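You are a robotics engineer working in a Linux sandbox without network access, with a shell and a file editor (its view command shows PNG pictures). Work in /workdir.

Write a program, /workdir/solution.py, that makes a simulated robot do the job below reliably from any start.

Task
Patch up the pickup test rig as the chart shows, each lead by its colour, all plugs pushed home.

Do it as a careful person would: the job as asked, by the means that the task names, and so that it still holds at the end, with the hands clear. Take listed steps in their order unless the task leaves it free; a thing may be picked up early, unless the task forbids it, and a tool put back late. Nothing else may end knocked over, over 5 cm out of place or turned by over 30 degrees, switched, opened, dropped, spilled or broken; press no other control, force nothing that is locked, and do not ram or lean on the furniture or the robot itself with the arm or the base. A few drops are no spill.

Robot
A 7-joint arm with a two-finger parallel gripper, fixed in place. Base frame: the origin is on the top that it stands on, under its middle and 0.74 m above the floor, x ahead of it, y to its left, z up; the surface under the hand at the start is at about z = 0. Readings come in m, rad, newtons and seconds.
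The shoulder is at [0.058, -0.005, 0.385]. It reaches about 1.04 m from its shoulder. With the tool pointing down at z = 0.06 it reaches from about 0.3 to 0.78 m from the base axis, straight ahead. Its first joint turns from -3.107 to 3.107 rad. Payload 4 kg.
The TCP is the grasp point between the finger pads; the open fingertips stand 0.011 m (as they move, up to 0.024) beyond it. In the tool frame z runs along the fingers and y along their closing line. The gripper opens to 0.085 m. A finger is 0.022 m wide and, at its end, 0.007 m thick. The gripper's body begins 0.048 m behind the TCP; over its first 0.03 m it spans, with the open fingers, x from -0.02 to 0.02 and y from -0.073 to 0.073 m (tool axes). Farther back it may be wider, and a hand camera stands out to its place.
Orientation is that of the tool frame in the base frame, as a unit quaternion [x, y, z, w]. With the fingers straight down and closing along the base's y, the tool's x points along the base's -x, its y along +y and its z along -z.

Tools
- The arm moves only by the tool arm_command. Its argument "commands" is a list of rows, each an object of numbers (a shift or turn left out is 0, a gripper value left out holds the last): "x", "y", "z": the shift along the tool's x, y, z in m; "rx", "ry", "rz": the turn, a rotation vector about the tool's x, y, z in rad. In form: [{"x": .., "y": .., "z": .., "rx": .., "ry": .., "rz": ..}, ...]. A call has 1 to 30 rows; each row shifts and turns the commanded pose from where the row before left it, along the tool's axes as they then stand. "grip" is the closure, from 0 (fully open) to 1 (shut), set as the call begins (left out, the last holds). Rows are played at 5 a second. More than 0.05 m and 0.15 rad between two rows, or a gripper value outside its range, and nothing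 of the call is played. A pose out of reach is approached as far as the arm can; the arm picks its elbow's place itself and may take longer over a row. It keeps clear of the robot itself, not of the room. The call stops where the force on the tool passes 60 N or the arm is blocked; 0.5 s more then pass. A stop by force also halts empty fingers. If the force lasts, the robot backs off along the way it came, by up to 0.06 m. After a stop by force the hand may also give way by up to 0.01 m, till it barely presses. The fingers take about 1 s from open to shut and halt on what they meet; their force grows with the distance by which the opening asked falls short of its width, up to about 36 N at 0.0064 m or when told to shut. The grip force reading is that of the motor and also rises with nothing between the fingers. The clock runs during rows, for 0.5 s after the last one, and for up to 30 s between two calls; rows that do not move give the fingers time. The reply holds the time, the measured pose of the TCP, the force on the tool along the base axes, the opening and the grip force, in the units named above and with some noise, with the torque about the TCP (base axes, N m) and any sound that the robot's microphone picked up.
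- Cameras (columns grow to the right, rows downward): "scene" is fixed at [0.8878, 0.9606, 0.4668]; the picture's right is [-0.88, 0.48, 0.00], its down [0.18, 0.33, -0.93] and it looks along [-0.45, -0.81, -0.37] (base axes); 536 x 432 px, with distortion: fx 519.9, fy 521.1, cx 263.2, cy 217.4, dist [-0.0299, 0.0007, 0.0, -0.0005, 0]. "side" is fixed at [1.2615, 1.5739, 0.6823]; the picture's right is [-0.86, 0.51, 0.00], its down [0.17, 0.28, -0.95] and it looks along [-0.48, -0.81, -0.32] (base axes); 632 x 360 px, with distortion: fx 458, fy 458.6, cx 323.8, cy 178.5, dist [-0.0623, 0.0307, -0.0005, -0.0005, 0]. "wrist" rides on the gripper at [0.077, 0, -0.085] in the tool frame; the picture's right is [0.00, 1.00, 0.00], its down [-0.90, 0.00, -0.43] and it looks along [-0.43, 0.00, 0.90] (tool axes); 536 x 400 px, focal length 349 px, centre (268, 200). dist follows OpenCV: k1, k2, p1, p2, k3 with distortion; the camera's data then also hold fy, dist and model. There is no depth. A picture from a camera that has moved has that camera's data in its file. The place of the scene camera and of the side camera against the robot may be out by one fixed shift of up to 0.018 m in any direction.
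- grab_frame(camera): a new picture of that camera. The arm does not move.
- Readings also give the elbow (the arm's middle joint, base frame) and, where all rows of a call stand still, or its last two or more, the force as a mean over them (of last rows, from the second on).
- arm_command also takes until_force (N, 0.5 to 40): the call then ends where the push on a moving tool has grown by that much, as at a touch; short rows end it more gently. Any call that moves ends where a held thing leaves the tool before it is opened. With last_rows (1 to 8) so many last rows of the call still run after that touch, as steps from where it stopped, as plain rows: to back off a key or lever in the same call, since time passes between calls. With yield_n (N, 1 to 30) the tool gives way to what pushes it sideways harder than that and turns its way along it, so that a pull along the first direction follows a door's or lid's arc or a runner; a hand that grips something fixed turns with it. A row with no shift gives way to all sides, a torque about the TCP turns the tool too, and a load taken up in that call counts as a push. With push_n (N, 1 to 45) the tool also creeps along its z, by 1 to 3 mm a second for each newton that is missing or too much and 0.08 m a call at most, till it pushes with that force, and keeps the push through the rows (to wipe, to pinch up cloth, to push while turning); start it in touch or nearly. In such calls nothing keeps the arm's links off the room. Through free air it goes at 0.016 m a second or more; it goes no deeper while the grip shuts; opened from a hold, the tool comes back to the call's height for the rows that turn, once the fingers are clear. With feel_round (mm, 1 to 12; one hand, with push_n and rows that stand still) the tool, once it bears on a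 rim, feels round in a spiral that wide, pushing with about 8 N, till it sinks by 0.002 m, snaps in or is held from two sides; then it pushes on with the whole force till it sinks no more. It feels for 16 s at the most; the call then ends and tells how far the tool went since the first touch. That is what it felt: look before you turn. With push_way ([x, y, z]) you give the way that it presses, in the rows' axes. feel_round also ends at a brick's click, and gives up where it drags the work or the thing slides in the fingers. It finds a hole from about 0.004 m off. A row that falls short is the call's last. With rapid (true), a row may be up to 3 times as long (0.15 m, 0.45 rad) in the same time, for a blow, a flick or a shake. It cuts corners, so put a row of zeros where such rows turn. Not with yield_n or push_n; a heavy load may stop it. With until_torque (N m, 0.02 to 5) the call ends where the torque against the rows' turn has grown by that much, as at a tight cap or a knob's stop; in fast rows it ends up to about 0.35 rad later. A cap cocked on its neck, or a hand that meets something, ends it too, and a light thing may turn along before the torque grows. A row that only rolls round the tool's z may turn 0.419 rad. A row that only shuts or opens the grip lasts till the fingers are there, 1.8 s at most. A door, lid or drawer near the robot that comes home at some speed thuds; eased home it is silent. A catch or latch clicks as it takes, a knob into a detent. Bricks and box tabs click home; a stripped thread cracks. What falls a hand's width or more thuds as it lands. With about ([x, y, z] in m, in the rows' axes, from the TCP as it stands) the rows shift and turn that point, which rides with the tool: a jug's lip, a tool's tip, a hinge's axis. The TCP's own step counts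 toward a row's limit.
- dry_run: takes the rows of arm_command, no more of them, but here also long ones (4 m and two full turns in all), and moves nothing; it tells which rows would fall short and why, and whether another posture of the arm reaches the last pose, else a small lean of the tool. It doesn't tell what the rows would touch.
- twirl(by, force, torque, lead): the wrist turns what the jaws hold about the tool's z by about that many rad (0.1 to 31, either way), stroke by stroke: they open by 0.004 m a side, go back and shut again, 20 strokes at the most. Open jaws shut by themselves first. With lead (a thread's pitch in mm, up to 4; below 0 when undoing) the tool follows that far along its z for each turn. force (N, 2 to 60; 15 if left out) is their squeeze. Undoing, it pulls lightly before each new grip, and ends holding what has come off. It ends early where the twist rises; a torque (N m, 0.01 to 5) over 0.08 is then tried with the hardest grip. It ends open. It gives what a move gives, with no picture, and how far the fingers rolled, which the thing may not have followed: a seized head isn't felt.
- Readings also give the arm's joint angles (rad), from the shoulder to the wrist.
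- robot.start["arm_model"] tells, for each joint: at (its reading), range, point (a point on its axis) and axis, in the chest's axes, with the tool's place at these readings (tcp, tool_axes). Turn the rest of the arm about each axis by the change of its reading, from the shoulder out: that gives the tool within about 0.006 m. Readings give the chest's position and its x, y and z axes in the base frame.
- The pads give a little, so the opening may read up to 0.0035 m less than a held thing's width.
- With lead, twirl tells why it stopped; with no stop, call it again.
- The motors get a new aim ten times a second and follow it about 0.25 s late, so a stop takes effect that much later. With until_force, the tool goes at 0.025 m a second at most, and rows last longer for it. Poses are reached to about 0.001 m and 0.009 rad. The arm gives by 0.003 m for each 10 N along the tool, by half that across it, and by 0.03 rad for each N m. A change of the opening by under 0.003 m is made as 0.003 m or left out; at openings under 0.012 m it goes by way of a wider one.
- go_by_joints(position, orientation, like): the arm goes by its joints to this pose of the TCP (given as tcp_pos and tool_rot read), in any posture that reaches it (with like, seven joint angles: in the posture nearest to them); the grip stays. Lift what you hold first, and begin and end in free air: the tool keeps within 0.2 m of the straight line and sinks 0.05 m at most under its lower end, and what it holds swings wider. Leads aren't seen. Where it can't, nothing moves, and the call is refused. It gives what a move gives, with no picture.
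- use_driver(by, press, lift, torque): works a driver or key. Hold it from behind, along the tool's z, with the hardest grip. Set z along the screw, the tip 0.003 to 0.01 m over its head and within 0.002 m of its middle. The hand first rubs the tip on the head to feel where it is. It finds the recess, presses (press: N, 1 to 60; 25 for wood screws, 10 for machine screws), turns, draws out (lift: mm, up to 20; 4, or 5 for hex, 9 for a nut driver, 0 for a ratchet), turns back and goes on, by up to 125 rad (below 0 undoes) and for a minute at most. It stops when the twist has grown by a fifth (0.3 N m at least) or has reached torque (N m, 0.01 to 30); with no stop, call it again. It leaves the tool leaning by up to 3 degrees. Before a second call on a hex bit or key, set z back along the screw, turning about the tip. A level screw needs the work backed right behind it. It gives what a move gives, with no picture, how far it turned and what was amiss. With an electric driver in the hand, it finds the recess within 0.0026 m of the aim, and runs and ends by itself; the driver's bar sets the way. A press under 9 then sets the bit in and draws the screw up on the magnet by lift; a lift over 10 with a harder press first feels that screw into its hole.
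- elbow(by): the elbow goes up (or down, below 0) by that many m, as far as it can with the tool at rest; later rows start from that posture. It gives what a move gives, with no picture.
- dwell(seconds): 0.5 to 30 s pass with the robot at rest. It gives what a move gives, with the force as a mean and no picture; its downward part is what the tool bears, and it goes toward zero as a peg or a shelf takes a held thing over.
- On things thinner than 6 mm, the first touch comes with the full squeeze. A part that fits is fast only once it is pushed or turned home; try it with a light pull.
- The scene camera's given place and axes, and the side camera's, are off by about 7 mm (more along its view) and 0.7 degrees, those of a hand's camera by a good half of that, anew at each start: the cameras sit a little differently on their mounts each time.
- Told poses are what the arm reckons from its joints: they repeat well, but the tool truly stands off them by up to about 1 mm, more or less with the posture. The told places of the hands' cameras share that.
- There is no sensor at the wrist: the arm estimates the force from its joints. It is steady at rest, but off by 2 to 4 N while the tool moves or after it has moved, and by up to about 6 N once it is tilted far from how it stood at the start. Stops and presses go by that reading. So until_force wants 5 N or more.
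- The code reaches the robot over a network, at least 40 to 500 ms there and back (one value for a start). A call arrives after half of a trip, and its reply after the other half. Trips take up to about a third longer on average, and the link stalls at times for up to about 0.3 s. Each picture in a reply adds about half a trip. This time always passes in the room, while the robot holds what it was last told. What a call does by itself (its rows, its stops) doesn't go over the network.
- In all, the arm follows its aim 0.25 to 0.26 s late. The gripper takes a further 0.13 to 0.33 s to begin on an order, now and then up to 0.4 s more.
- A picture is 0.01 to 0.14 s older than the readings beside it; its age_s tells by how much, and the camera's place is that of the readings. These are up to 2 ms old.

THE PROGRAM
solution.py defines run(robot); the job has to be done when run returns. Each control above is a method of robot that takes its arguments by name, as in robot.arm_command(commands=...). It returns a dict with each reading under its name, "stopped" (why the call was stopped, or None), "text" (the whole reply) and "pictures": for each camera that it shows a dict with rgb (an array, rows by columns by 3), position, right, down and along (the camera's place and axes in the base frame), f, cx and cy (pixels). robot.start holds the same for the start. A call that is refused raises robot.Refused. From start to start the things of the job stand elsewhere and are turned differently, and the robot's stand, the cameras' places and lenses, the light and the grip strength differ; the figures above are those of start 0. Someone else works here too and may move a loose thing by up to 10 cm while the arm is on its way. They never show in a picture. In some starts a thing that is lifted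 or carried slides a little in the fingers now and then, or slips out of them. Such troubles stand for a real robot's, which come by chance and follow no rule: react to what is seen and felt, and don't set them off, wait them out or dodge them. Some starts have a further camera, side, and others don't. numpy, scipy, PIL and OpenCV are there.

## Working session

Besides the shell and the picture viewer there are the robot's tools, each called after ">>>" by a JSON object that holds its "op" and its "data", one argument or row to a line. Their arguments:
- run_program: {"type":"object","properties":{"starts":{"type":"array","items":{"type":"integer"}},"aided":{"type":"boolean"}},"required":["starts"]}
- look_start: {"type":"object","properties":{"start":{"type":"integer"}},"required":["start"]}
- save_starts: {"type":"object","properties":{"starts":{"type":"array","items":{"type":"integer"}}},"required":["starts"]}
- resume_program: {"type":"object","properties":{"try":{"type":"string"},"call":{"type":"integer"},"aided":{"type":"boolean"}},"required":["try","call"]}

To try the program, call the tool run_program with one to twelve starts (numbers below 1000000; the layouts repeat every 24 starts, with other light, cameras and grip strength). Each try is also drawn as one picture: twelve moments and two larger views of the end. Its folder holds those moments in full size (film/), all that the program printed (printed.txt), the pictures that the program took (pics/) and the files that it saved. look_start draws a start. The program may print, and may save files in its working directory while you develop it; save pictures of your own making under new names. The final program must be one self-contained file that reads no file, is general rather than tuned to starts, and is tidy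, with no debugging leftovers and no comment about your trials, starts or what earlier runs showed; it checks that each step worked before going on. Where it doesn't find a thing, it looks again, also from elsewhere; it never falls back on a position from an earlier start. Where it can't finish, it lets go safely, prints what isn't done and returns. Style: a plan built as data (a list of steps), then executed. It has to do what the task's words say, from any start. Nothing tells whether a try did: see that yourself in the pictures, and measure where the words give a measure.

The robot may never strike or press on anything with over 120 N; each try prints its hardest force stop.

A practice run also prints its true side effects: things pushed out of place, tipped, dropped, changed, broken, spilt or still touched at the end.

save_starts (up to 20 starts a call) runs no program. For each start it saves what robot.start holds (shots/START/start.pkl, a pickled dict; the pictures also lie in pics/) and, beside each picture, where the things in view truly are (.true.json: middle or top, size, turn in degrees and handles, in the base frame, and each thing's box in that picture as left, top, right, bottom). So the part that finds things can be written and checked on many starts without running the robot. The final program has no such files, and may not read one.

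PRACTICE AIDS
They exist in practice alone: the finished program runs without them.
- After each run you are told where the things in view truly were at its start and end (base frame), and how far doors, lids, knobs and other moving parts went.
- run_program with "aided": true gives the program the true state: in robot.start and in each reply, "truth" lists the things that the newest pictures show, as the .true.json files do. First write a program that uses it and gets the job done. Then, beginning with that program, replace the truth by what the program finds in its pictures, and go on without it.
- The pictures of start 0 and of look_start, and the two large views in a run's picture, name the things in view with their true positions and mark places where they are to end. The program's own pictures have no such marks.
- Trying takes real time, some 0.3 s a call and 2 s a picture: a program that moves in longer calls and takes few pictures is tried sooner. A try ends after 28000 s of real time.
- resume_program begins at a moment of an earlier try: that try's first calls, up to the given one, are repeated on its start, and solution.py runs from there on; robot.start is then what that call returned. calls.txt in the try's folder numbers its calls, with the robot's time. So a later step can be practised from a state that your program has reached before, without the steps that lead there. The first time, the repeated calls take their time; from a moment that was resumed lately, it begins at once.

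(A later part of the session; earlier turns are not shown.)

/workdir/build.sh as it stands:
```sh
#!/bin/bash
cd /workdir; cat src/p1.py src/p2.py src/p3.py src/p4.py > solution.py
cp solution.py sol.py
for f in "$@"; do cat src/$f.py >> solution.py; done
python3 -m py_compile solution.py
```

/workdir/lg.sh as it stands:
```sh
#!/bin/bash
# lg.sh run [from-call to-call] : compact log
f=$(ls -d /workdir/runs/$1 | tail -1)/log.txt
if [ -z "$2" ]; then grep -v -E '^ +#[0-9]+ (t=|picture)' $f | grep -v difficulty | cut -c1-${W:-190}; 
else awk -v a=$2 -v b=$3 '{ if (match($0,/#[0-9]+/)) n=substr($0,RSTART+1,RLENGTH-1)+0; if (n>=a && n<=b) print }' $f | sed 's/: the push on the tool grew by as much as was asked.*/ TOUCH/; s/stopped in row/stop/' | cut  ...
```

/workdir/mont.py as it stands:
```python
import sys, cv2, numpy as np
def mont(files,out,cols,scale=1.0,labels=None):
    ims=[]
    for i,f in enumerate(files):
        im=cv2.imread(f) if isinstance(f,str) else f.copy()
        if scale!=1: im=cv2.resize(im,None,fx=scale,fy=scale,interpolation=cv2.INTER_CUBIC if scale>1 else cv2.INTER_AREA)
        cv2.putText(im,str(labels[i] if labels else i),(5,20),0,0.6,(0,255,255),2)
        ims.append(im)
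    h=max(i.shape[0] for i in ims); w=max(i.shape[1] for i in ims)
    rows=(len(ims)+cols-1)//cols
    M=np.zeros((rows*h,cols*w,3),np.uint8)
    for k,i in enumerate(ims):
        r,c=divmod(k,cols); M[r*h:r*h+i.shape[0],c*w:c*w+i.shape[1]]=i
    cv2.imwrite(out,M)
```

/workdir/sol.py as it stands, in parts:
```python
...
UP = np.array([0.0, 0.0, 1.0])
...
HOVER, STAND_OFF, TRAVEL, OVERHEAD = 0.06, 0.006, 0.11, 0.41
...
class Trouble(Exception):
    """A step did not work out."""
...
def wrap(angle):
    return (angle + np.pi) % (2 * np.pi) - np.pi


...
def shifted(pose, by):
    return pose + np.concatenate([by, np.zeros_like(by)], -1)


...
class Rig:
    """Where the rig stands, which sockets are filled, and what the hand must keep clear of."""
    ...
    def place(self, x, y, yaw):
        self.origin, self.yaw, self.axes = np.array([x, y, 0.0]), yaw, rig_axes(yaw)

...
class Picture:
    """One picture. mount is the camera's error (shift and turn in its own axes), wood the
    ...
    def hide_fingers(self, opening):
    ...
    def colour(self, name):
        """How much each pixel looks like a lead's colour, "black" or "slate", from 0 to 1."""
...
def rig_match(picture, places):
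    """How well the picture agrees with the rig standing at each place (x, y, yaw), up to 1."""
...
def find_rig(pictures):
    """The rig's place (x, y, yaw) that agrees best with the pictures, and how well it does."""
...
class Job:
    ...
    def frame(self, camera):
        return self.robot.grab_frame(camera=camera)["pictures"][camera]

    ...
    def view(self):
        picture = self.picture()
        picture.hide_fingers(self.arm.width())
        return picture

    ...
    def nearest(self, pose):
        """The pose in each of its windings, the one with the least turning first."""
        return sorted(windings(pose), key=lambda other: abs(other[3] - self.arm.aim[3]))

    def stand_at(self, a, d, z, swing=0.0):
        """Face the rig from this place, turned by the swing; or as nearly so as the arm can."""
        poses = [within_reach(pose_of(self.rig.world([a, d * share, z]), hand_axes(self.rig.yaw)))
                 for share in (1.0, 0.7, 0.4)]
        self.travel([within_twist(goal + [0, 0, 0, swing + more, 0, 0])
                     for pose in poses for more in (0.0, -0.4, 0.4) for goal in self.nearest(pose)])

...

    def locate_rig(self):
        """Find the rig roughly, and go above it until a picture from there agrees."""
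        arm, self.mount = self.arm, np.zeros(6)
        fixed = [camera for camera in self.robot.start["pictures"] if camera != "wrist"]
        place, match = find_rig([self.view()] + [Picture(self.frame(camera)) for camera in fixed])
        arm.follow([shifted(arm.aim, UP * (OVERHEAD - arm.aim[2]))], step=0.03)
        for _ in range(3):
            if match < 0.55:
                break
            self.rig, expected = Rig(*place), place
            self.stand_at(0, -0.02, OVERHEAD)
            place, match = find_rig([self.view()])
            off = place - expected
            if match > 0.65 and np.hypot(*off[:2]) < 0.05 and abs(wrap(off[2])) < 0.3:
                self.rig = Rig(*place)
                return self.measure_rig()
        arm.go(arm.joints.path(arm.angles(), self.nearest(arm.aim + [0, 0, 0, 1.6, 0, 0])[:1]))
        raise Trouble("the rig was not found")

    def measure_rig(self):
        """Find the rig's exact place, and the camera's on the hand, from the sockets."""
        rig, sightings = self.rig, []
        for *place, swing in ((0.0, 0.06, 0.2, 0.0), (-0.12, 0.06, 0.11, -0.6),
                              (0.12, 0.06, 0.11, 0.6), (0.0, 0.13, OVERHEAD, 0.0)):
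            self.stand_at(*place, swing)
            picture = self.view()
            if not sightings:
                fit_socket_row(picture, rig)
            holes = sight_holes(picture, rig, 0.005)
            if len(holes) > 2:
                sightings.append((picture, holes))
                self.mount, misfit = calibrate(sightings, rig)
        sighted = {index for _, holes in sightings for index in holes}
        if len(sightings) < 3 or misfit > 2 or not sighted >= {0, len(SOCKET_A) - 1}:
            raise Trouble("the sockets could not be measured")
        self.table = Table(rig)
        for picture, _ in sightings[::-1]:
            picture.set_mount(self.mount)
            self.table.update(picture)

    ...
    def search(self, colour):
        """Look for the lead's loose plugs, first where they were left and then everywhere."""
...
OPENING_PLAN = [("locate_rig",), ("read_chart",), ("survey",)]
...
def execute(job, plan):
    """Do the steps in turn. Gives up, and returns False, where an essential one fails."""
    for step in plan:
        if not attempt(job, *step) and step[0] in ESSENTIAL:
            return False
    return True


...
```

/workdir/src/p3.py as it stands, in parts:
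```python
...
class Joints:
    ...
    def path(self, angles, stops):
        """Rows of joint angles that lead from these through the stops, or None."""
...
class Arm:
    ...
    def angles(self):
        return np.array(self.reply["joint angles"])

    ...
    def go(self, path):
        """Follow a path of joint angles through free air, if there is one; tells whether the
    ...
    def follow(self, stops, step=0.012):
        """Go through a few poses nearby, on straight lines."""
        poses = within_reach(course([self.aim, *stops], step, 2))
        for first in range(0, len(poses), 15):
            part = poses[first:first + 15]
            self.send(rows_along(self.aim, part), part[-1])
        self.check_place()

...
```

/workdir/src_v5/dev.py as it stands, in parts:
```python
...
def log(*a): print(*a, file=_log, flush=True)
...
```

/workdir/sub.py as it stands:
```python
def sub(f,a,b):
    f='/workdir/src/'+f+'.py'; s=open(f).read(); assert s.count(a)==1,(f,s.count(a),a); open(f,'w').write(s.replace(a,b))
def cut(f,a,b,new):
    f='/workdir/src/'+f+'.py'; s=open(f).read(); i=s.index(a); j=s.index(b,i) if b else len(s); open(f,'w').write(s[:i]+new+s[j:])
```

```bash
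cd /workdir && cat > t37.py <<'E'
# forces in free moves and largest forces overall
import glob,re,numpy as np,sys
for d in sorted(glob.glob('runs/'+sys.argv[1])):
    big=[];mind=(9,);top=(0,)
    started=False
    for l in open(d+'/log.txt'):
        if 'measure_rig' in l: started=True
        if 'Traceback' in l: print('TRACEBACK')
        m=re.search(r'#(\d+) t=(\d+) n=(\d+) adz=(\[.*?\]) F=(\[.*?\])',l)
        if m:
            p=eval(m.group(4));F=np.array(eval(m.group(5)))
            if started and p[1]<mind[0]: mind=(p[1],p[2],m.group(1))
            if np.linalg.norm(F)>top[0]: top=(round(float(np.linalg.norm(F))),m.group(1))
            if m.group(3)=='0' and np.linalg.norm(F)>8: big.append((m.group(1),p,F.tolist()))
    print(d[5:],mind,top,big)
E
python3 t37.py '022_*'; python3 takes.py bad '022_start*'; W=200 ./lg.sh 022_start137 1 22
```

```text
022_start120 (-0.0414, 0.0259, '288') (6, '287') []
022_start127 (-0.1444, 0.4372, '28') (4, '480') []
022_start133 (-0.1134, 0.4927, '397') (5, '132') []
022_start134 (-0.1019, 0.4153, '28') (29, '379') []
022_start135 (-0.0445, 0.1098, '290') (24, '206') []
022_start136 (-0.0199, 0.4006, '328') (6, '132') []
022_start137 (-0.0414, 0.0243, '281') (9, '123') []
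022_start139 (-0.1145, 0.4003, '437') (7, '457') []
022_start140 (-0.1761, 0.4591, '27') (5, '348') []
022_start141 (-0.0586, 0.0846, '301') (8, '323') []
022_start142 (-0.0405, 0.1093, '287') (23, '49') []
022_start143 (-0.0897, 0.4908, '318') (26, '266') []
20 285 gre (-0.33,-0.04) y-1.6 t-0.26 h0.56 c1.73 IND | down
27 90 yel (-0.14,0.08) y-1.2 t0.62 h0.33 c2.19 IND | down
27 169 gre (-0.26,0.05) y-1.4 t0.00 h0.70 c0.67 | !take something lies in fingers' way
27 198 gre (-0.31,0.06) y-1.4 t-0.00 h0.60 c1.60 IND CORD | down
27 282 whi (-0.17,0.15) y-1.7 t0.52 h0.35 c2.13 IND | down
27 304 whi (-0.37,0.07) y-0.2 t0.00 h0.84 c0.14 | pin | push | seat 0.0054 | push
27 457 pur (0.28,0.30) y-2.5 t0.00 h0.84 c-0.03 | pin | pin | pin | push | seat -0.0002
33 38 yel (-0.20,0.06) y-1.5 t0.00 h0.66 c0.80 | pin | pin | push | seat 0.0015
33 70 yel (-0.32,0.11) y1.2 t0.00 h0.84 c0.54 | !swing_to_socket no clear way leads the | down
33 117 whi (-0.26,0.12) y-2.2 t0.00 h0.60 c1.60 IND CORD | down
33 140 whi (-0.36,0.24) y0.2 t0.00 h0.70 c0.12 | pin | pin | pin | pin | pin | push | seat 0.0021
33 185 whi (-0.35,0.19) y2.7 t0.00 h0.84 c-0.03 | pin | pin | pin | pin | pin | push | seat 0.0010
33 225 red (0.27,0.21) y1.8 t0.00 h0.84 c-0.03 | pin | pin | push | seat 0.0017
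34 206 whi (-0.26,0.18) y-1.2 t0.26 h0.17 c2.44 IND CORD | !take plug is not in fingers as it shou | down | !hang plug is not in fingers as it shou | !put_down plug is not in fingers as it 
36 128 red (-0.21,0.32) y2.8 t0.09 h0.73 c0.47 | pin | push | seat 0.0059 | push
37 194 blu (0.24,0.08) y1.5 t-0.17 h0.60 c1.22 | !insert plug has turned too far in fing | down
39 54 yel (-0.24,0.11) y-2.2 t0.00 h0.84 c0.01 | pin | push | seat 0.0036 | push
39 156 whi (-0.16,0.12) y2.3 t0.00 h0.66 c0.28 | pin | push | seat 0.0048 | push
39 222 red (0.16,0.07) y2.1 t0.09 h0.59 c1.49 | !lay_towards_socket there is no place t | down
39 250 red (0.36,0.24) y2.7 t0.00 h0.84 c-0.03 | pin | push | seat 0.0052 | push
39 455 pur (0.36,-0.10) y1.9 t-0.00 h0.28 c2.56 IND CORD | down
40 120 whi (-0.20,0.19) y-1.7 t0.00 h0.70 c0.78 | !take something lies in fingers' way
40 129 whi (-0.26,0.17) y-1.7 t0.00 h0.60 c1.60 IND CORD | down
41 297 gre (-0.31,-0.06) y-1.0 t-0.35 h0.23 c2.30 IND | down
42 290 gre (-0.32,-0.00) y-1.8 t-0.17 h0.60 c1.42 | pin | push | seat 0.0048 | push
    #1 picture ['locate_rig']
 = find_rig ((_, _, _)) ([0.4972, 0.1068, 5.4858], 0.5499)
    #4 t=8 n=5 adz=[0.2478, 0.4508, 0.4103] F=[-1.9, 1.8, -0.2] w=0.0853 q=[1.1, 0.4, -0.2, 1.3, 0.1, 1.4, 1.9]  
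    #5 t=22 n=0 adz=[0.2478, 0.4511, 0.4102] F=[-1.0, 2.4, 0.4] w=0.0853 q=[1.3, 0.4, 0.1, 1.3, -0.1, 1.4, -2.7]  
! locate_rig the rig was not found
> recover ()
 > let_go ()
    #6 t=22 n=1 adz=[0.2479, 0.4511, 0.4102] F=[-1.1, 2.5, 0.4] w=0.0853 q=[1.3, 0.4, 0.1, 1.3, -0.1, 1.4, -2.7]  
> locate_rig ()
    #7 picture ['locate_rig']
 = find_rig ((_, _, _)) ([0.4972, 0.1068, 5.4818], 0.5527)
    #10 t=29 n=2 adz=[0.2479, 0.4511, 0.4102] F=[-1.1, 2.5, 0.5] w=0.0853 q=[1.3, 0.4, 0.1, 1.3, -0.1, 1.4, -2.7]  
    #11 t=44 n=0 adz=[0.0002, -0.0202, 0.4101] F=[-1.2, 1.4, -1.4] w=0.0853 q=[0.2, 0.4, -0.0, 1.4, 0.0, 1.4, 2.1]  
    #12 picture ['locate_rig']
 = find_rig ((_)) ([0.5102, 0.0948, 5.5058], 0.7942)
 > measure_rig ()
    #13 t=48 n=0 adz=[-0.0004, 0.0603, 0.1996] F=[-0.8, 0.5, -1.2] w=0.0853 q=[0.3, 0.6, -0.0, 1.9, 0.0, 0.7, 2.0]  
    #14 picture ['measure_rig', 'locate_rig']
  = fit_socket_row (_, _) None
  = calibrate ['11:1-11'] [ 0.  -1.1  2.4  1.4  0.2  0.1] 0.24 [0.5128 0.0964] 5.5007
    #15 t=55 n=0 adz=[-0.1203, 0.0595, 0.1903] F=[-0.7, 1.2, 1.8] w=0.0853 q=[0.4, 0.8, 0.0, 1.4, -0.0, 0.9, 1.3]  
    #16 t=56 n=0 adz=[-0.1199, 0.0599, 0.11] F=[-2.3, 0.8, 1.9] w=0.0853 q=[0.4, 0.9, 0.0, 1.5, -0.0, 0.8, 1.3]  
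    #17 picture ['measure_rig', 'locate_rig']
  = calibrate ['11:1-11', '5:0-5'] [ 2.9 -2.1  2.4 -3.5  1.5 -2.8] 0.32 [0.5152 0.0986] 5.5038
    #18 t=58 n=0 adz=[-0.1171, 0.06, 0.1908] F=[-1.3, 0.0, -1.3] w=0.0853 q=[0.4, 0.8, -0.0, 1.5, 0.0, 0.9, 1.3]  
    #19 t=62 n=0 adz=[0.1205, 0.06, 0.19] F=[-0.5, 1.1, -1.0] w=0.0853 q=[-0.1, 0.4, -0.3, 2.2, 0.3, 0.6, 2.5]  
    #20 t=63 n=0 adz=[0.12, 0.0598, 0.1105] F=[-1.0, 2.0, -0.2] w=0.0853 q=[0.1, 0.6, -0.2, 2.2, 0.3, 0.3, 2.5]  
    #21 picture ['measure_rig', 'locate_rig']
  = calibrate ['11:1-11', '5:0-5', '5:6-11'] [ 3.6 -2.6  2.3 -4.1  1.6 -2.6] 0.32 [0.5157 0.0993] 5.5036
    #22 t=65 n=0 adz=[0.1208, 0.0598, 0.19] F=[-1.0, 2.3, 0.0] w=0.0853 q=[-0.1, 0.4, -0.3, 2.2, 0.3, 0.6, 2.5]  
```

```bash
cd /workdir && cat > ends.py <<'E'
# the last wrist picture (sockets 8-11) of each run
import glob,sys,cv2,os
from mont import mont
ims=[];lb=[]
for d in sorted(glob.glob('runs/'+sys.argv[1])):
    f=sorted(glob.glob(d+'/pics/*_wrist.png'),key=lambda s:int(os.path.basename(s).split('_')[0]))[-1]
    ims.append(cv2.imread(f)[110:330]); lb.append(d[-3:])
mont(ims,'tmp/m.png',3,0.95,lb)
E
python3 ends.py '022_*'
```

```text
(no output)
```

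View /workdir/tmp/m.png

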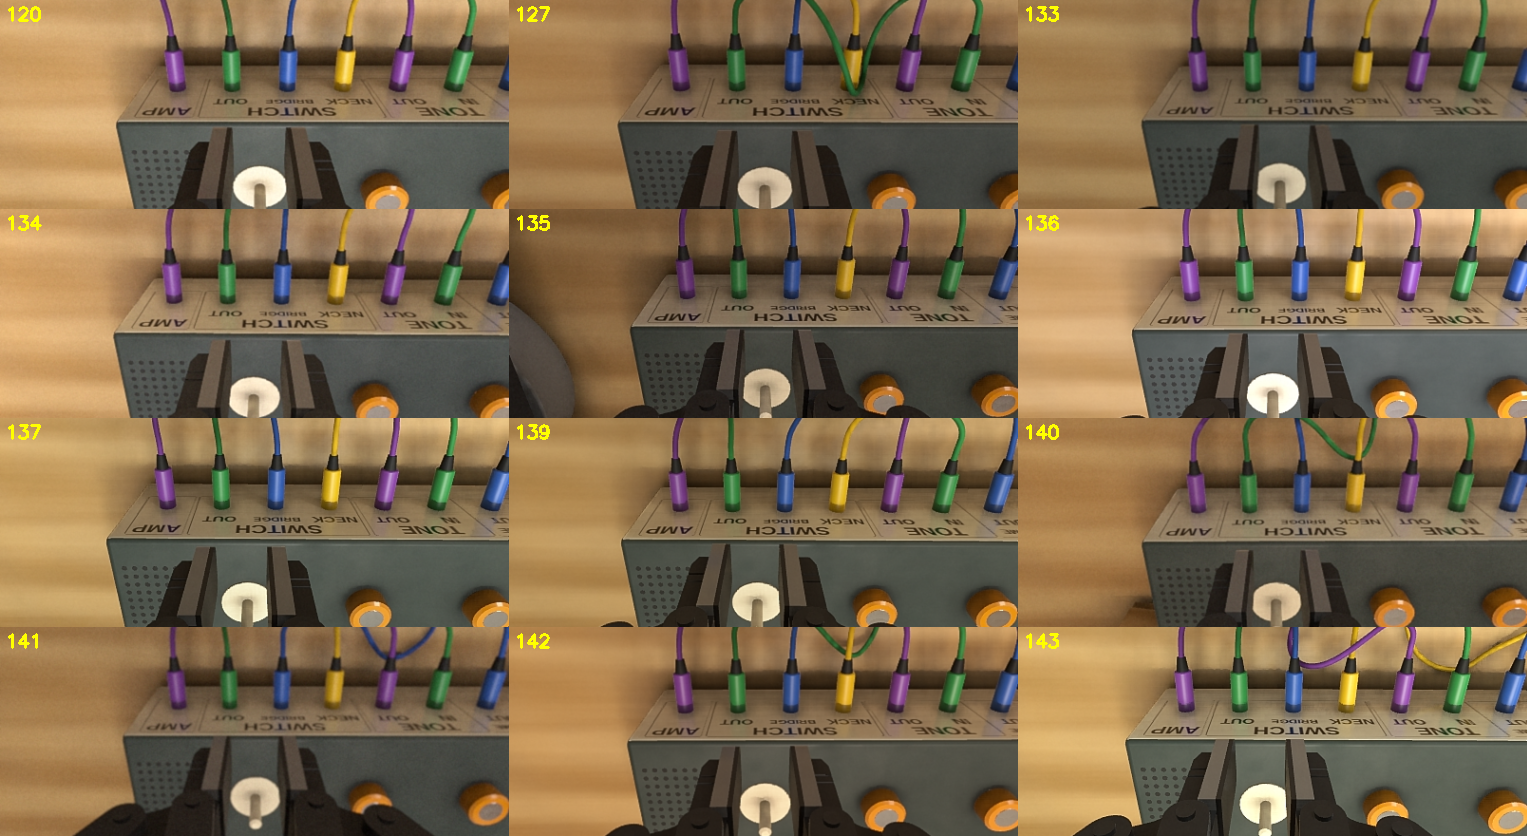

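```bash
cd /workdir && cat > t38.py <<'E'
from off import *
import json
def load(f):
    j=json.load(open(f[:-4]+'.json')); j['rgb']=cv2.imread(f)[...,::-1].copy(); return j
run='runs/022_start137'
print(sorted(os.listdir(run+'/pics'))[:16]); print(open(run+'/pics/000_scene.json').read()[:600])
E
python3 t38.py; grep -l find_rig t*.py
```

```text
['000_scene.json', '000_scene.png', '000_side.json', '000_side.png', '000_wrist.json', '000_wrist.png', '001_wrist.json', '001_wrist.png', '002_scene.json', '002_scene.png', '003_side.json', '003_side.png', '009_wrist.json', '009_wrist.png', '010_scene.json', '010_scene.png']
{"position": [0.8507, 0.9994, 0.3398], "right": [-0.8778, 0.4791, 0.0], "down": [0.1132, 0.2074, -0.9717], "along": [-0.4655, -0.8529, -0.2363], "f": 512.7, "cx": 263.2, "cy": 217.4, "fy": 513.8, "dist": [-0.0299, 0.0007, 0.0, -0.0005, 0], "model": "radial", "age_s": 0.083}
t25.py
t26.py
t27.py
t4.py
t9.py
```

```bash
cd /workdir && cat > t38.py <<'E'
from off import *
import json,sys
from multiprocessing import Pool
R=pickle.load(open('rigs.pkl','rb'))
def load(f):
    j=json.load(open(f[:-4]+'.json')); j['rgb']=cv2.imread(f)[...,::-1].copy(); return j
def pics(d):
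    out=[]
    for c in ('wrist','scene','side'):
        f=f'{d}/pics/000_{c}.png'
        if os.path.exists(f):
            p=S.Picture(load(f))
            if c=='wrist': p.hide_fingers(0.085)
            out.append(p)
    return out
def one(d):
    n=int(re.findall(r'\d+',d)[-1]); P=pics(d); place,m=S.find_rig(P); t=R[n%24]
    each=[round(float(S.rig_match(p,place[None])[0]),2) for p in P]
    return n,round(float(m),2),each,round(float(np.hypot(*(place-t)[:2])),3),round(float(S.wrap(place[2]-t[2])),2)
if __name__=='__main__':
    ds={}
    for d in sorted(glob.glob('shots/*')+glob.glob('runs/01[4-7]_*')+glob.glob('runs/02[1-9]_*')): ds[int(re.findall(r'\d+',d)[-1])]=d
    with Pool(os.cpu_count()) as p: res=p.map(one,list(ds.values()))
    res.sort(key=lambda r:r[1])
    for r in res[:22]: print(r)
    print(len(res),'worst errors',sorted(res,key=lambda r:-r[3])[:5])
E
nproc; time python3 t38.py; python3 - <<'E'
from off import *
from t38 import *
ims=[]
for p in pics('runs/022_start137'):
    ims+= [cv2.resize(p.rgb[...,::-1],(536,400)), cv2.resize(cv2.cvtColor((p.colour('slate')*255).astype(np.uint8),cv2.COLOR_GRAY2BGR),(536,400))]
mont(ims[0::2]+ims[1::2],'tmp/m.png',3,0.9,['']*6)
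E
```

```text
2
(137, 0.55, [-0.44, 0.23, 0.32], 0.019, 0.0)
(140, 0.57, [-0.26, 0.57, -0.07], 0.041, -0.07)
(52, 0.73, [0.22, 0.43, 0.08], 0.009, -0.05)
(119, 0.74, [-0.41, 0.61, 0.13], 0.017, -0.02)
(59, 0.79, [-0.44, 0.79, -0.14], 0.006, -0.02)
(60, 0.84, [0.32, 0.51, 0.02], 0.027, 0.04)
(27, 0.87, [-0.27, 0.75, 0.12], 0.047, 0.0)
(103, 0.88, [0.54, -0.07, 0.33], 0.02, 0.02)
(117, 0.93, [-0.42, 0.63, 0.3], 0.02, -0.0)
(13, 0.93, [0.18, 0.63, 0.13], 0.01, 0.01)
(26, 0.94, [0.33, 0.6, -0.13], 0.004, 0.02)
(120, 0.94, [-0.4, 0.34, 0.6], 0.022, 0.0)
(22, 0.95, [-0.36, 0.58, 0.36], 0.012, -0.03)
(57, 0.96, [-0.13, 0.52, 0.44], 0.034, 0.01)
(51, 0.97, [0.68, 0.22, 0.08], 0.014, 0.01)
(106, 0.97, [-0.13, 0.75, 0.22], 0.027, 0.02)
(17, 0.99, [0.01, 0.77, 0.21], 0.009, 0.0)
(1, 1.0, [0.3, 0.27, 0.43], 0.012, -0.01)
(101, 1.02, [-0.5, 0.79, 0.24], 0.008, -0.01)
(53, 1.03, [-0.47, 0.77, 0.25], 0.003, 0.0)
(45, 1.04, [-0.44, 0.73, 0.31], 0.024, -0.01)
(76, 1.04, [0.77, 0.27, -0.03], 0.026, 0.0)
95 worst errors [(27, 0.87, [-0.27, 0.75, 0.12], 0.047, 0.0), (140, 0.57, [-0.26, 0.57, -0.07], 0.041, -0.07), (57, 0.96, [-0.13, 0.52, 0.44], 0.034, 0.01), (143, 1.82, [0.45, 0.73, 0.64], 0.032, 0.0), (23, 1.28, [0.5, 0.78, -0.02], 0.03, 0.0)]
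real	4m55.545s
user	8m26.307s
sys	1m13.273s
```

View /workdir/tmp/m.png

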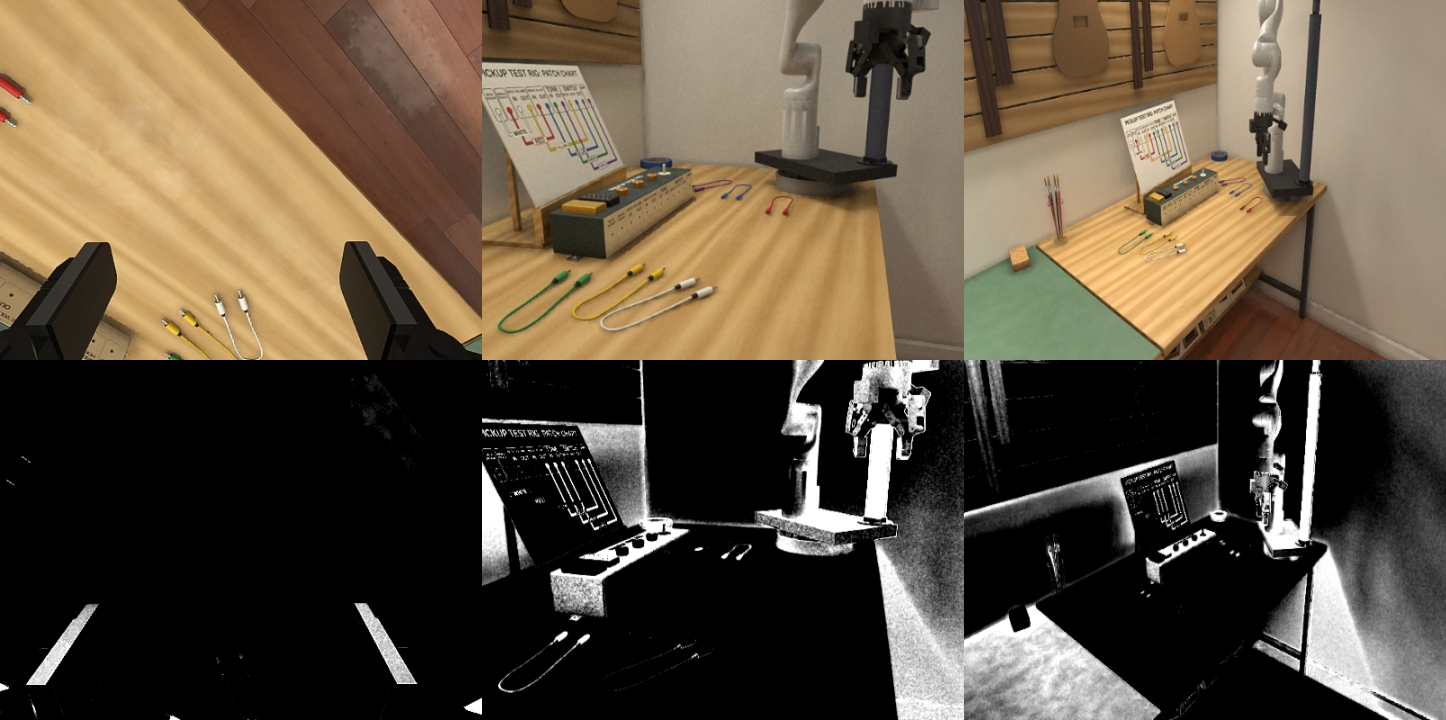

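```bash
cd /workdir && grep -h 'find_rig ((_))' runs/01[67]_*/log.txt runs/02[12]_*/log.txt | sed 's/.*, //; s/)//' | sort -n | tr '\n' ' '; python3 - <<'E'
from sub import *
cut('p4','    def locate_rig(self):','    def measure_rig(self):','''    def look_round(self):
        """The rig's rough place; the hand turns about for as long as the pictures leave doubt."""
        arm = self.arm
        fixed = [camera for camera in self.robot.start["pictures"] if camera != "wrist"]
        pictures = [self.view()] + [Picture(self.frame(camera)) for camera in fixed]
        place, match = find_rig(pictures)
        arm.follow([shifted(arm.aim, UP * (OVERHEAD - arm.aim[2]))], step=0.03)
        for _ in range(5):
            if match > 0.7:
                break
            arm.go(arm.joints.path(arm.angles(), self.nearest(arm.aim + [0, 0, 0, 1.2, 0, 0])[:1]))
            pictures.append(self.view())
            place, match = find_rig(pictures)
        if match < 0.45:
            raise Trouble("the rig was not found")
        return place

    def locate_rig(self):
        """Find the rig roughly, and go above it until a picture from there agrees."""
        self.mount = np.zeros(6)
        place = self.look_round()
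        for _ in range(3):
            self.rig, expected = Rig(*place), place
            self.stand_at(0, -0.02, OVERHEAD)
            place, match = find_rig([self.view()])
            off = place - expected
            if match < 0.55:
                break
            if np.hypot(*off[:2]) < 0.05 and abs(wrap(off[2])) < 0.3:
                self.rig = Rig(*place)
                return self.measure_rig()
        raise Trouble("the rig is not where it seemed to be")

''')
E
W=200 ./lg.sh 022_start133 70 80;  W=200 ./lg.sh 022_start133 140 172 | grep -E 'pin_at|correct|close_in'; W=200 ./lg.sh 022_start133 185 215 | grep -E 'pin_at|correct|close_in|calib';  grep calib runs/022_start133/log.txt | tail -1
```

```text
0.7716 0.7859 0.7865 0.7865 0.7890 0.7892 0.7898 0.7900 0.7904 0.7917 0.7918 0.7920 0.7928 0.7929 0.7929 0.7934 0.7935 0.7935 0.7935 0.7938 0.7939 0.7940 0.7940 0.7941 0.7942 0.7942 0.7942 0.7942 0.7942 0.7942 0.7942 0.7942 0.7942 0.7942 0.7942 0.7942 0.7942 0.7942 0.7942 0.7942 0.7942     #70 picture ['close_in', 'plug_in']
 = close_in  G(yellow at [-0.3234, 0.1077, 0.0055] yaw 1.25 tilt 0.00 lean [ 0. -0.] op 0.026 hold 0.84 cost 0.54 tip [-0.034   0.      0.0185])
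 > take (G(yellow at [-0.3234, 0.1077, 0.0055] yaw 1.25 tilt 0.00 lean [ 0. -0.] op 0.026 hold 0.84 cost 0.54 tip [-0.034   0.      0.0185]))
    #71 t=162 n=5 adz=[-0.3172, 0.1094, 0.0374] F=[-0.3, 0.1, 2.0] w=0.0256 q=[1.1, 0.9, 0.1, 2.2, -0.5, 0.1, -2.4]  
    #72 t=165 n=13 adz=[-0.3173, 0.1099, 0.0278] F=[-1.4, -0.3, 3.0] w=0.0256 q=[1.1, 0.9, 0.1, 2.2, -0.5, 0.1, -2.4] stop 11: the force on the tool changed by as much as was asked; the commanded pose
    #73 t=166 n=6 adz=[-0.3173, 0.1099, 0.0277] F=[-0.8, 0.5, 2.8] w=0.0256 q=[1.1, 0.9, 0.1, 2.2, -0.5, 0.1, -2.4] stop 4: the force on the tool changed by as much as was asked; the commanded pose no
  = touch_down ([0.2419, 0.3033, 0.024, -5.0411, 0.0, -0.0]) 0.0037
    #74 t=168 n=1 adz=[-0.3172, 0.1098, 0.0282] F=[-1.3, 0.3, 3.5] w=0.0109 q=[1.1, 0.9, 0.1, 2.2, -0.5, 0.1, -2.4]  
    #75 t=169 n=6 adz=[-0.317, 0.1099, 0.0834] F=[-0.5, 0.6, -0.2] w=0.0109 q=[1.2, 0.7, 0.2, 2.2, -0.5, 0.3, -2.4]  
    #76 picture ['take', 'plug_in']
  = correct d=[-1.7  1.8 -6.5] tip=[-35.7   1.8  15.6] tilt -0.002 -> -0.168
 > swing_to_socket (8)
 ! swing_to_socket no clear way leads there
! plug_in no clear way leads there
> recover ()
 > put_down ()
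    #77 t=171 n=0 adz=[-0.3196, 0.0397, 0.0835] F=[-1.1, -0.5, -0.1] w=0.0109 q=[1.0, 0.8, 0.2, 2.0, -0.3, 0.4, -2.5]  
    #78 t=172 n=5 adz=[-0.3197, 0.0397, 0.0381] F=[-0.6, 0.1, 0.8] w=0.0109 q=[1.0, 0.9, 0.1, 2.0, -0.3, 0.2, -2.4]  
    #79 t=176 n=13 adz=[-0.3202, 0.0396, 0.0257] F=[-1.2, 0.4, 1.4] w=0.0109 q=[0.9, 0.9, 0.1, 2.0, -0.4, 0.2, -2.4] stop 13: the force on the tool changed by as much as was asked; the commanded pose 
  = touch_down ([0.3117, 0.3053, 0.024, -5.0411, 0.0, 0.0]) 0.0017
  > let_go ()
    #80 t=176 n=1 adz=[-0.3202, 0.0396, 0.0258] F=[-1.1, 0.4, 1.1] w=0.0109 q=[0.9, 0.9, 0.1, 2.0, -0.4, 0.2, -2.4]  
    #140 picture ['close_in', 'plug_in']
 = close_in  G(white at [-0.3605, 0.244, 0.0055] yaw 0.27 tilt 0.00 lean [ 0. -0.] op 0.026 hold 0.70 cost 0.12 tip [-0.037   0.      0.0185])
  = correct d=[ 0.4  1.9 -1.1] tip=[-36.3   1.9  18.1] tilt 0.002 -> -0.027
  = correct d=[-0.3 -0.   0.8] tip=[-36.6   1.9  19. ] tilt -0.027 -> -0.004
  = pin_at (0) [0.0007, 0.0018, -0.0003]
  = correct d=[ 0.  -0.   0.1] tip=[-36.6   1.9  19.1] tilt -0.004 -> 0.000
  = pin_at (0) [0.0002, 0.0016, 0.0012]
  = correct d=[ 0.1 -0.  -0.1] tip=[-36.5   1.8  19. ] tilt 0.000 -> -0.004
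  = pin_at (0) [-0.0004, 0.0019, -0.0018]
  = correct d=[0.  0.  0.1] tip=[-36.5   1.9  19.1] tilt -0.004 -> -0.000
  = pin_at (0) [0.0003, 0.0017, 0.002]
  = correct d=[ 0.  -0.   0.1] tip=[-36.5   1.9  19.3] tilt -0.000 -> 0.004
    #185 picture ['close_in', 'plug_in']
 = close_in  G(white at [-0.3466, 0.1934, 0.0055] yaw 2.71 tilt 0.00 lean [ 0. -0.] op 0.026 hold 0.84 cost -0.03 tip [-0.034   0.      0.0185])
  = correct d=[1.3 1.9 0.1] tip=[-32.9   1.9  19.1] tilt -0.002 -> -0.007
  = correct d=[-0.3  0.1 -0.3] tip=[-33.2   2.   18.8] tilt -0.007 -> -0.014
  = pin_at (2) [-0.0003, 0.0006, -0.0]
  = correct d=[ 0. -0.  0.] tip=[-33.2   2.   18.8] tilt -0.014 -> -0.014
  = pin_at (2) [0.0016, 0.0008, -0.0019]
  = correct d=[-0.  -0.  -0.1] tip=[-33.2   1.9  18.6] tilt -0.014 -> -0.018
  = pin_at (2) [0.0011, 0.0008, 0.0023]
  = correct d=[0.  0.  0.1] tip=[-33.2   2.   18.8] tilt -0.018 -> -0.014
  = pin_at (2) [-0.0001, 0.0007, -0.0026]
  = correct d=[ 0. -0.  0.] tip=[-33.2   2.   18.8] tilt -0.014 -> -0.014
  = pin_at (2) [-0.0021, -0.0089, 0.0004]
  = calibrate ['11:0-10', '5:0-5', '5:6-11', '12:0-11'] [ -1.1  -1.1   0.8  -7.  -12.5   2.3] 0.57 [ 0.348  -0.0151] 6.2717
```

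```bash
cd /workdir && cat > src/x4.py <<'E'


def run(robot):
    job = Job(robot)
    if abs(robot.start["pictures"]["scene"]["position"][2] - 0.3398) > 0.001:
        job.robot.start = dict(robot.start, pictures={"wrist": 0})
    print(execute(job, OPENING_PLAN[:1]), job.rig and (job.rig.origin, job.rig.yaw))
E
./build.sh dev x4
```

```text
(no output)
```

>>> {"op": "run_program", "data": {
  "starts": [137,140,53,59]
}}

```text
start 137: the program ran to its end; ended at 106 s after 26 calls; force stops 0; side effects: none; picture: runs/023_start137/film.png
truly, at the start (base frame, m): white patch lead middle [0.679, 0.462, 0.003]; white plug middle [0.583, 0.458, 0.006], turned 127.0 degrees; white plug middle [0.592, 0.419, 0.006], turned 151.0 degrees; red patch lead middle [0.185, 0.1, 0.003]; red plug middle [0.235, 0.182, 0.006], turned -119.0 degrees; red plug middle [0.264, 0.155, 0.006], turned 155.0 degrees; yellow patch lead middle [0.71, 0.403, 0.003]; yellow plug middle [0.621, 0.364, 0.006], turned 176.0 degrees; yellow plug middle [0.645, 0.332, 0.006], turned 159.0 degrees; blue patch lead middle [0.209, -0.066, 0.003]; blue plug middle [0.262, 0.015, 0.006], turned 153.0 degrees; blue plug middle [0.29, -0.013, 0.006], turned -56.0 degrees; green patch lead middle [0.81, 0.385, 0.003]; green plug middle [0.73, 0.33, 0.006], turned 160.0 degrees; green plug middle [0.759, 0.303, 0.006], turned -170.0 degrees; purple patch lead middle [0.237, -0.161, 0.003]
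truly, at the end (base frame, m): white patch lead middle [0.679, 0.462, 0.003]; white plug middle [0.583, 0.458, 0.006], turned 127.0 degrees; white plug middle [0.592, 0.419, 0.006], turned 151.0 degrees; red patch lead middle [0.185, 0.1, 0.003]; red plug middle [0.235, 0.182, 0.006], turned -119.0 degrees; red plug middle [0.264, 0.155, 0.006], turned 155.0 degrees; yellow patch lead middle [0.71, 0.403, 0.003]; yellow plug middle [0.621, 0.364, 0.006], turned 176.0 degrees; yellow plug middle [0.645, 0.332, 0.006], turned 159.0 degrees; blue patch lead middle [0.209, -0.066, 0.003]; blue plug middle [0.262, 0.015, 0.006], turned 153.0 degrees; blue plug middle [0.29, -0.013, 0.006], turned -56.0 degrees; green patch lead middle [0.81, 0.385, 0.003]; green plug middle [0.73, 0.33, 0.006], turned 160.0 degrees; green plug middle [0.759, 0.303, 0.006], turned -170.0 degrees; purple patch lead middle [0.237, -0.161, 0.003]
True (array([0.516 , 0.0992, 0.    ]), np.float64(5.502777013724015))

start 140: the program ran to its end; ended at 179 s after 39 calls; force stops 0; side effects: none; picture: runs/023_start140/film.png
truly, at the start (base frame, m): white patch lead middle [0.615, 0.327, 0.003]; white plug middle [0.524, 0.295, 0.006], turned 146.0 degrees; white plug middle [0.544, 0.261, 0.006], turned 162.0 degrees; red patch lead middle [0.336, -0.105, 0.003]; red plug middle [0.358, -0.011, 0.006], turned -130.0 degrees; red plug middle [0.394, -0.028, 0.006], turned 174.0 degrees; yellow patch lead middle [0.633, 0.256, 0.003]; yellow plug middle [0.571, 0.181, 0.006], turned -160.0 degrees; yellow plug middle [0.607, 0.163, 0.006], turned -169.0 degrees; blue patch lead middle [0.224, -0.163, 0.003]; blue plug middle [0.259, -0.072, 0.006], turned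 168.0 degrees; blue plug middle [0.293, -0.094, 0.006], turned -46.0 degrees; green patch lead middle [0.773, 0.308, 0.003]; green plug middle [0.705, 0.239, 0.006], turned 171.0 degrees; green plug middle [0.739, 0.217, 0.006], turned -159.0 degrees; purple patch lead middle [0.219, -0.263, 0.003]
truly, at the end (base frame, m): white patch lead middle [0.615, 0.327, 0.003]; white plug middle [0.524, 0.295, 0.006], turned 146.0 degrees; white plug middle [0.544, 0.261, 0.006], turned 162.0 degrees; red patch lead middle [0.336, -0.105, 0.003]; red plug middle [0.358, -0.011, 0.006], turned -130.0 degrees; red plug middle [0.394, -0.028, 0.006], turned 174.0 degrees; yellow patch lead middle [0.633, 0.256, 0.003]; yellow plug middle [0.571, 0.181, 0.006], turned -160.0 degrees; yellow plug middle [0.607, 0.163, 0.006], turned -169.0 degrees; blue patch lead middle [0.224, -0.163, 0.003]; blue plug middle [0.259, -0.072, 0.006], turned 168.0 degrees; blue plug middle [0.293, -0.094, 0.006], turned -46.0 degrees; green patch lead middle [0.773, 0.308, 0.003]; green plug middle [0.705, 0.239, 0.006], turned 171.0 degrees; green plug middle [0.739, 0.217, 0.006], turned -159.0 degrees; purple patch lead middle [0.219, -0.263, 0.003]
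locate_rig - no clear way leads there
True (array([0.5164, 0.0272, 0.    ]), np.float64(5.502421215923726))

start 53: the program ran to its end; ended at 87 s after 24 calls; force stops 0; side effects: none; picture: runs/023_start53/film.png
truly, at the start (base frame, m): white patch lead middle [0.74, -0.312, 0.003]; white plug middle [0.741, -0.216, 0.006], turned 39.0 degrees; white plug middle [0.702, -0.223, 0.006], turned 175.0 degrees; red patch lead middle [0.253, 0.186, 0.003]; red plug middle [0.312, 0.11, 0.006], turned 118.0 degrees; red plug middle [0.276, 0.093, 0.006], turned 42.0 degrees; yellow patch lead middle [0.657, -0.256, 0.002]; yellow plug middle [0.581, -0.191, 0.006], turned 82.0 degrees; yellow plug middle [0.571, -0.229, 0.006], turned -168.0 degrees; blue patch lead middle [0.292, 0.058, 0.004]; blue plug middle [0.39, 0.071, 0.006], turned 85.0 degrees; blue plug middle [0.384, 0.031, 0.006], turned -133.0 degrees; green patch lead middle [0.58, -0.61, 0.003]; green plug middle [0.527, -0.53, 0.006], turned 69.0 degrees; green plug middle [0.499, -0.558, 0.006], turned 99.0 degrees; purple patch lead middle [0.27, 0.013, 0.003]
truly, at the end (base frame, m): white patch lead middle [0.74, -0.312, 0.003]; white plug middle [0.741, -0.216, 0.006], turned 39.0 degrees; white plug middle [0.702, -0.223, 0.006], turned 175.0 degrees; red patch lead middle [0.253, 0.186, 0.003]; red plug middle [0.312, 0.11, 0.006], turned 118.0 degrees; red plug middle [0.276, 0.093, 0.006], turned 42.0 degrees; yellow patch lead middle [0.657, -0.256, 0.002]; yellow plug middle [0.581, -0.191, 0.006], turned 82.0 degrees; yellow plug middle [0.571, -0.229, 0.006], turned -168.0 degrees; blue patch lead middle [0.292, 0.058, 0.004]; blue plug middle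 [0.39, 0.071, 0.006], turned 85.0 degrees; blue plug middle [0.384, 0.031, 0.006], turned -133.0 degrees; green patch lead middle [0.58, -0.61, 0.003]; green plug middle [0.527, -0.53, 0.006], turned 69.0 degrees; green plug middle [0.499, -0.558, 0.006], turned 99.0 degrees; purple patch lead middle [0.27, 0.013, 0.003]
True (array([ 0.3821, -0.2349,  0.    ]), np.float64(3.929259248609498))

start 59: the program ran to its end; ended at 111 s after 28 calls; force stops 0; side effects: none; picture: runs/023_start59/film.png
truly, at the start (base frame, m): white patch lead middle [0.62, 0.472, 0.003]; white plug middle [0.526, 0.451, 0.006], turned 137.0 degrees; white plug middle [0.542, 0.415, 0.006], turned 168.0 degrees; red patch lead middle [0.305, -0.018, 0.003]; red plug middle [0.352, 0.067, 0.006], turned 151.0 degrees; red plug middle [0.382, 0.041, 0.006], turned 170.0 degrees; yellow patch lead middle [0.625, 0.36, 0.003]; yellow plug middle [0.56, 0.287, 0.006], turned -159.0 degrees; yellow plug middle [0.595, 0.267, 0.006], turned 180.0 degrees; blue patch lead middle [0.198, -0.029, 0.003]; blue plug middle [0.28, 0.024, 0.006], turned 127.0 degrees; blue plug middle [0.294, -0.015, 0.006], turned -38.0 degrees; green patch lead middle [0.885, 0.242, 0.003]; green plug middle [0.789, 0.243, 0.006], turned 124.0 degrees; green plug middle [0.797, 0.204, 0.006], turned 155.0 degrees; purple patch lead middle [0.298, -0.248, 0.003]
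truly, at the end (base frame, m): white patch lead middle [0.62, 0.472, 0.003]; white plug middle [0.526, 0.451, 0.006], turned 137.0 degrees; white plug middle [0.542, 0.415, 0.006], turned 168.0 degrees; red patch lead middle [0.305, -0.018, 0.003]; red plug middle [0.352, 0.067, 0.006], turned 151.0 degrees; red plug middle [0.382, 0.041, 0.006], turned 170.0 degrees; yellow patch lead middle [0.625, 0.36, 0.003]; yellow plug middle [0.56, 0.287, 0.006], turned -159.0 degrees; yellow plug middle [0.595, 0.267, 0.006], turned 180.0 degrees; blue patch lead middle [0.198, -0.029, 0.003]; blue plug middle [0.28, 0.024, 0.006], turned 127.0 degrees; blue plug middle [0.294, -0.015, 0.006], turned -38.0 degrees; green patch lead middle [0.885, 0.242, 0.003]; green plug middle [0.789, 0.243, 0.006], turned 124.0 degrees; green plug middle [0.797, 0.204, 0.006], turned 155.0 degrees; purple patch lead middle [0.298, -0.248, 0.003]
True (array([0.5173, 0.0975, 0.    ]), np.float64(5.496791142467412))
```

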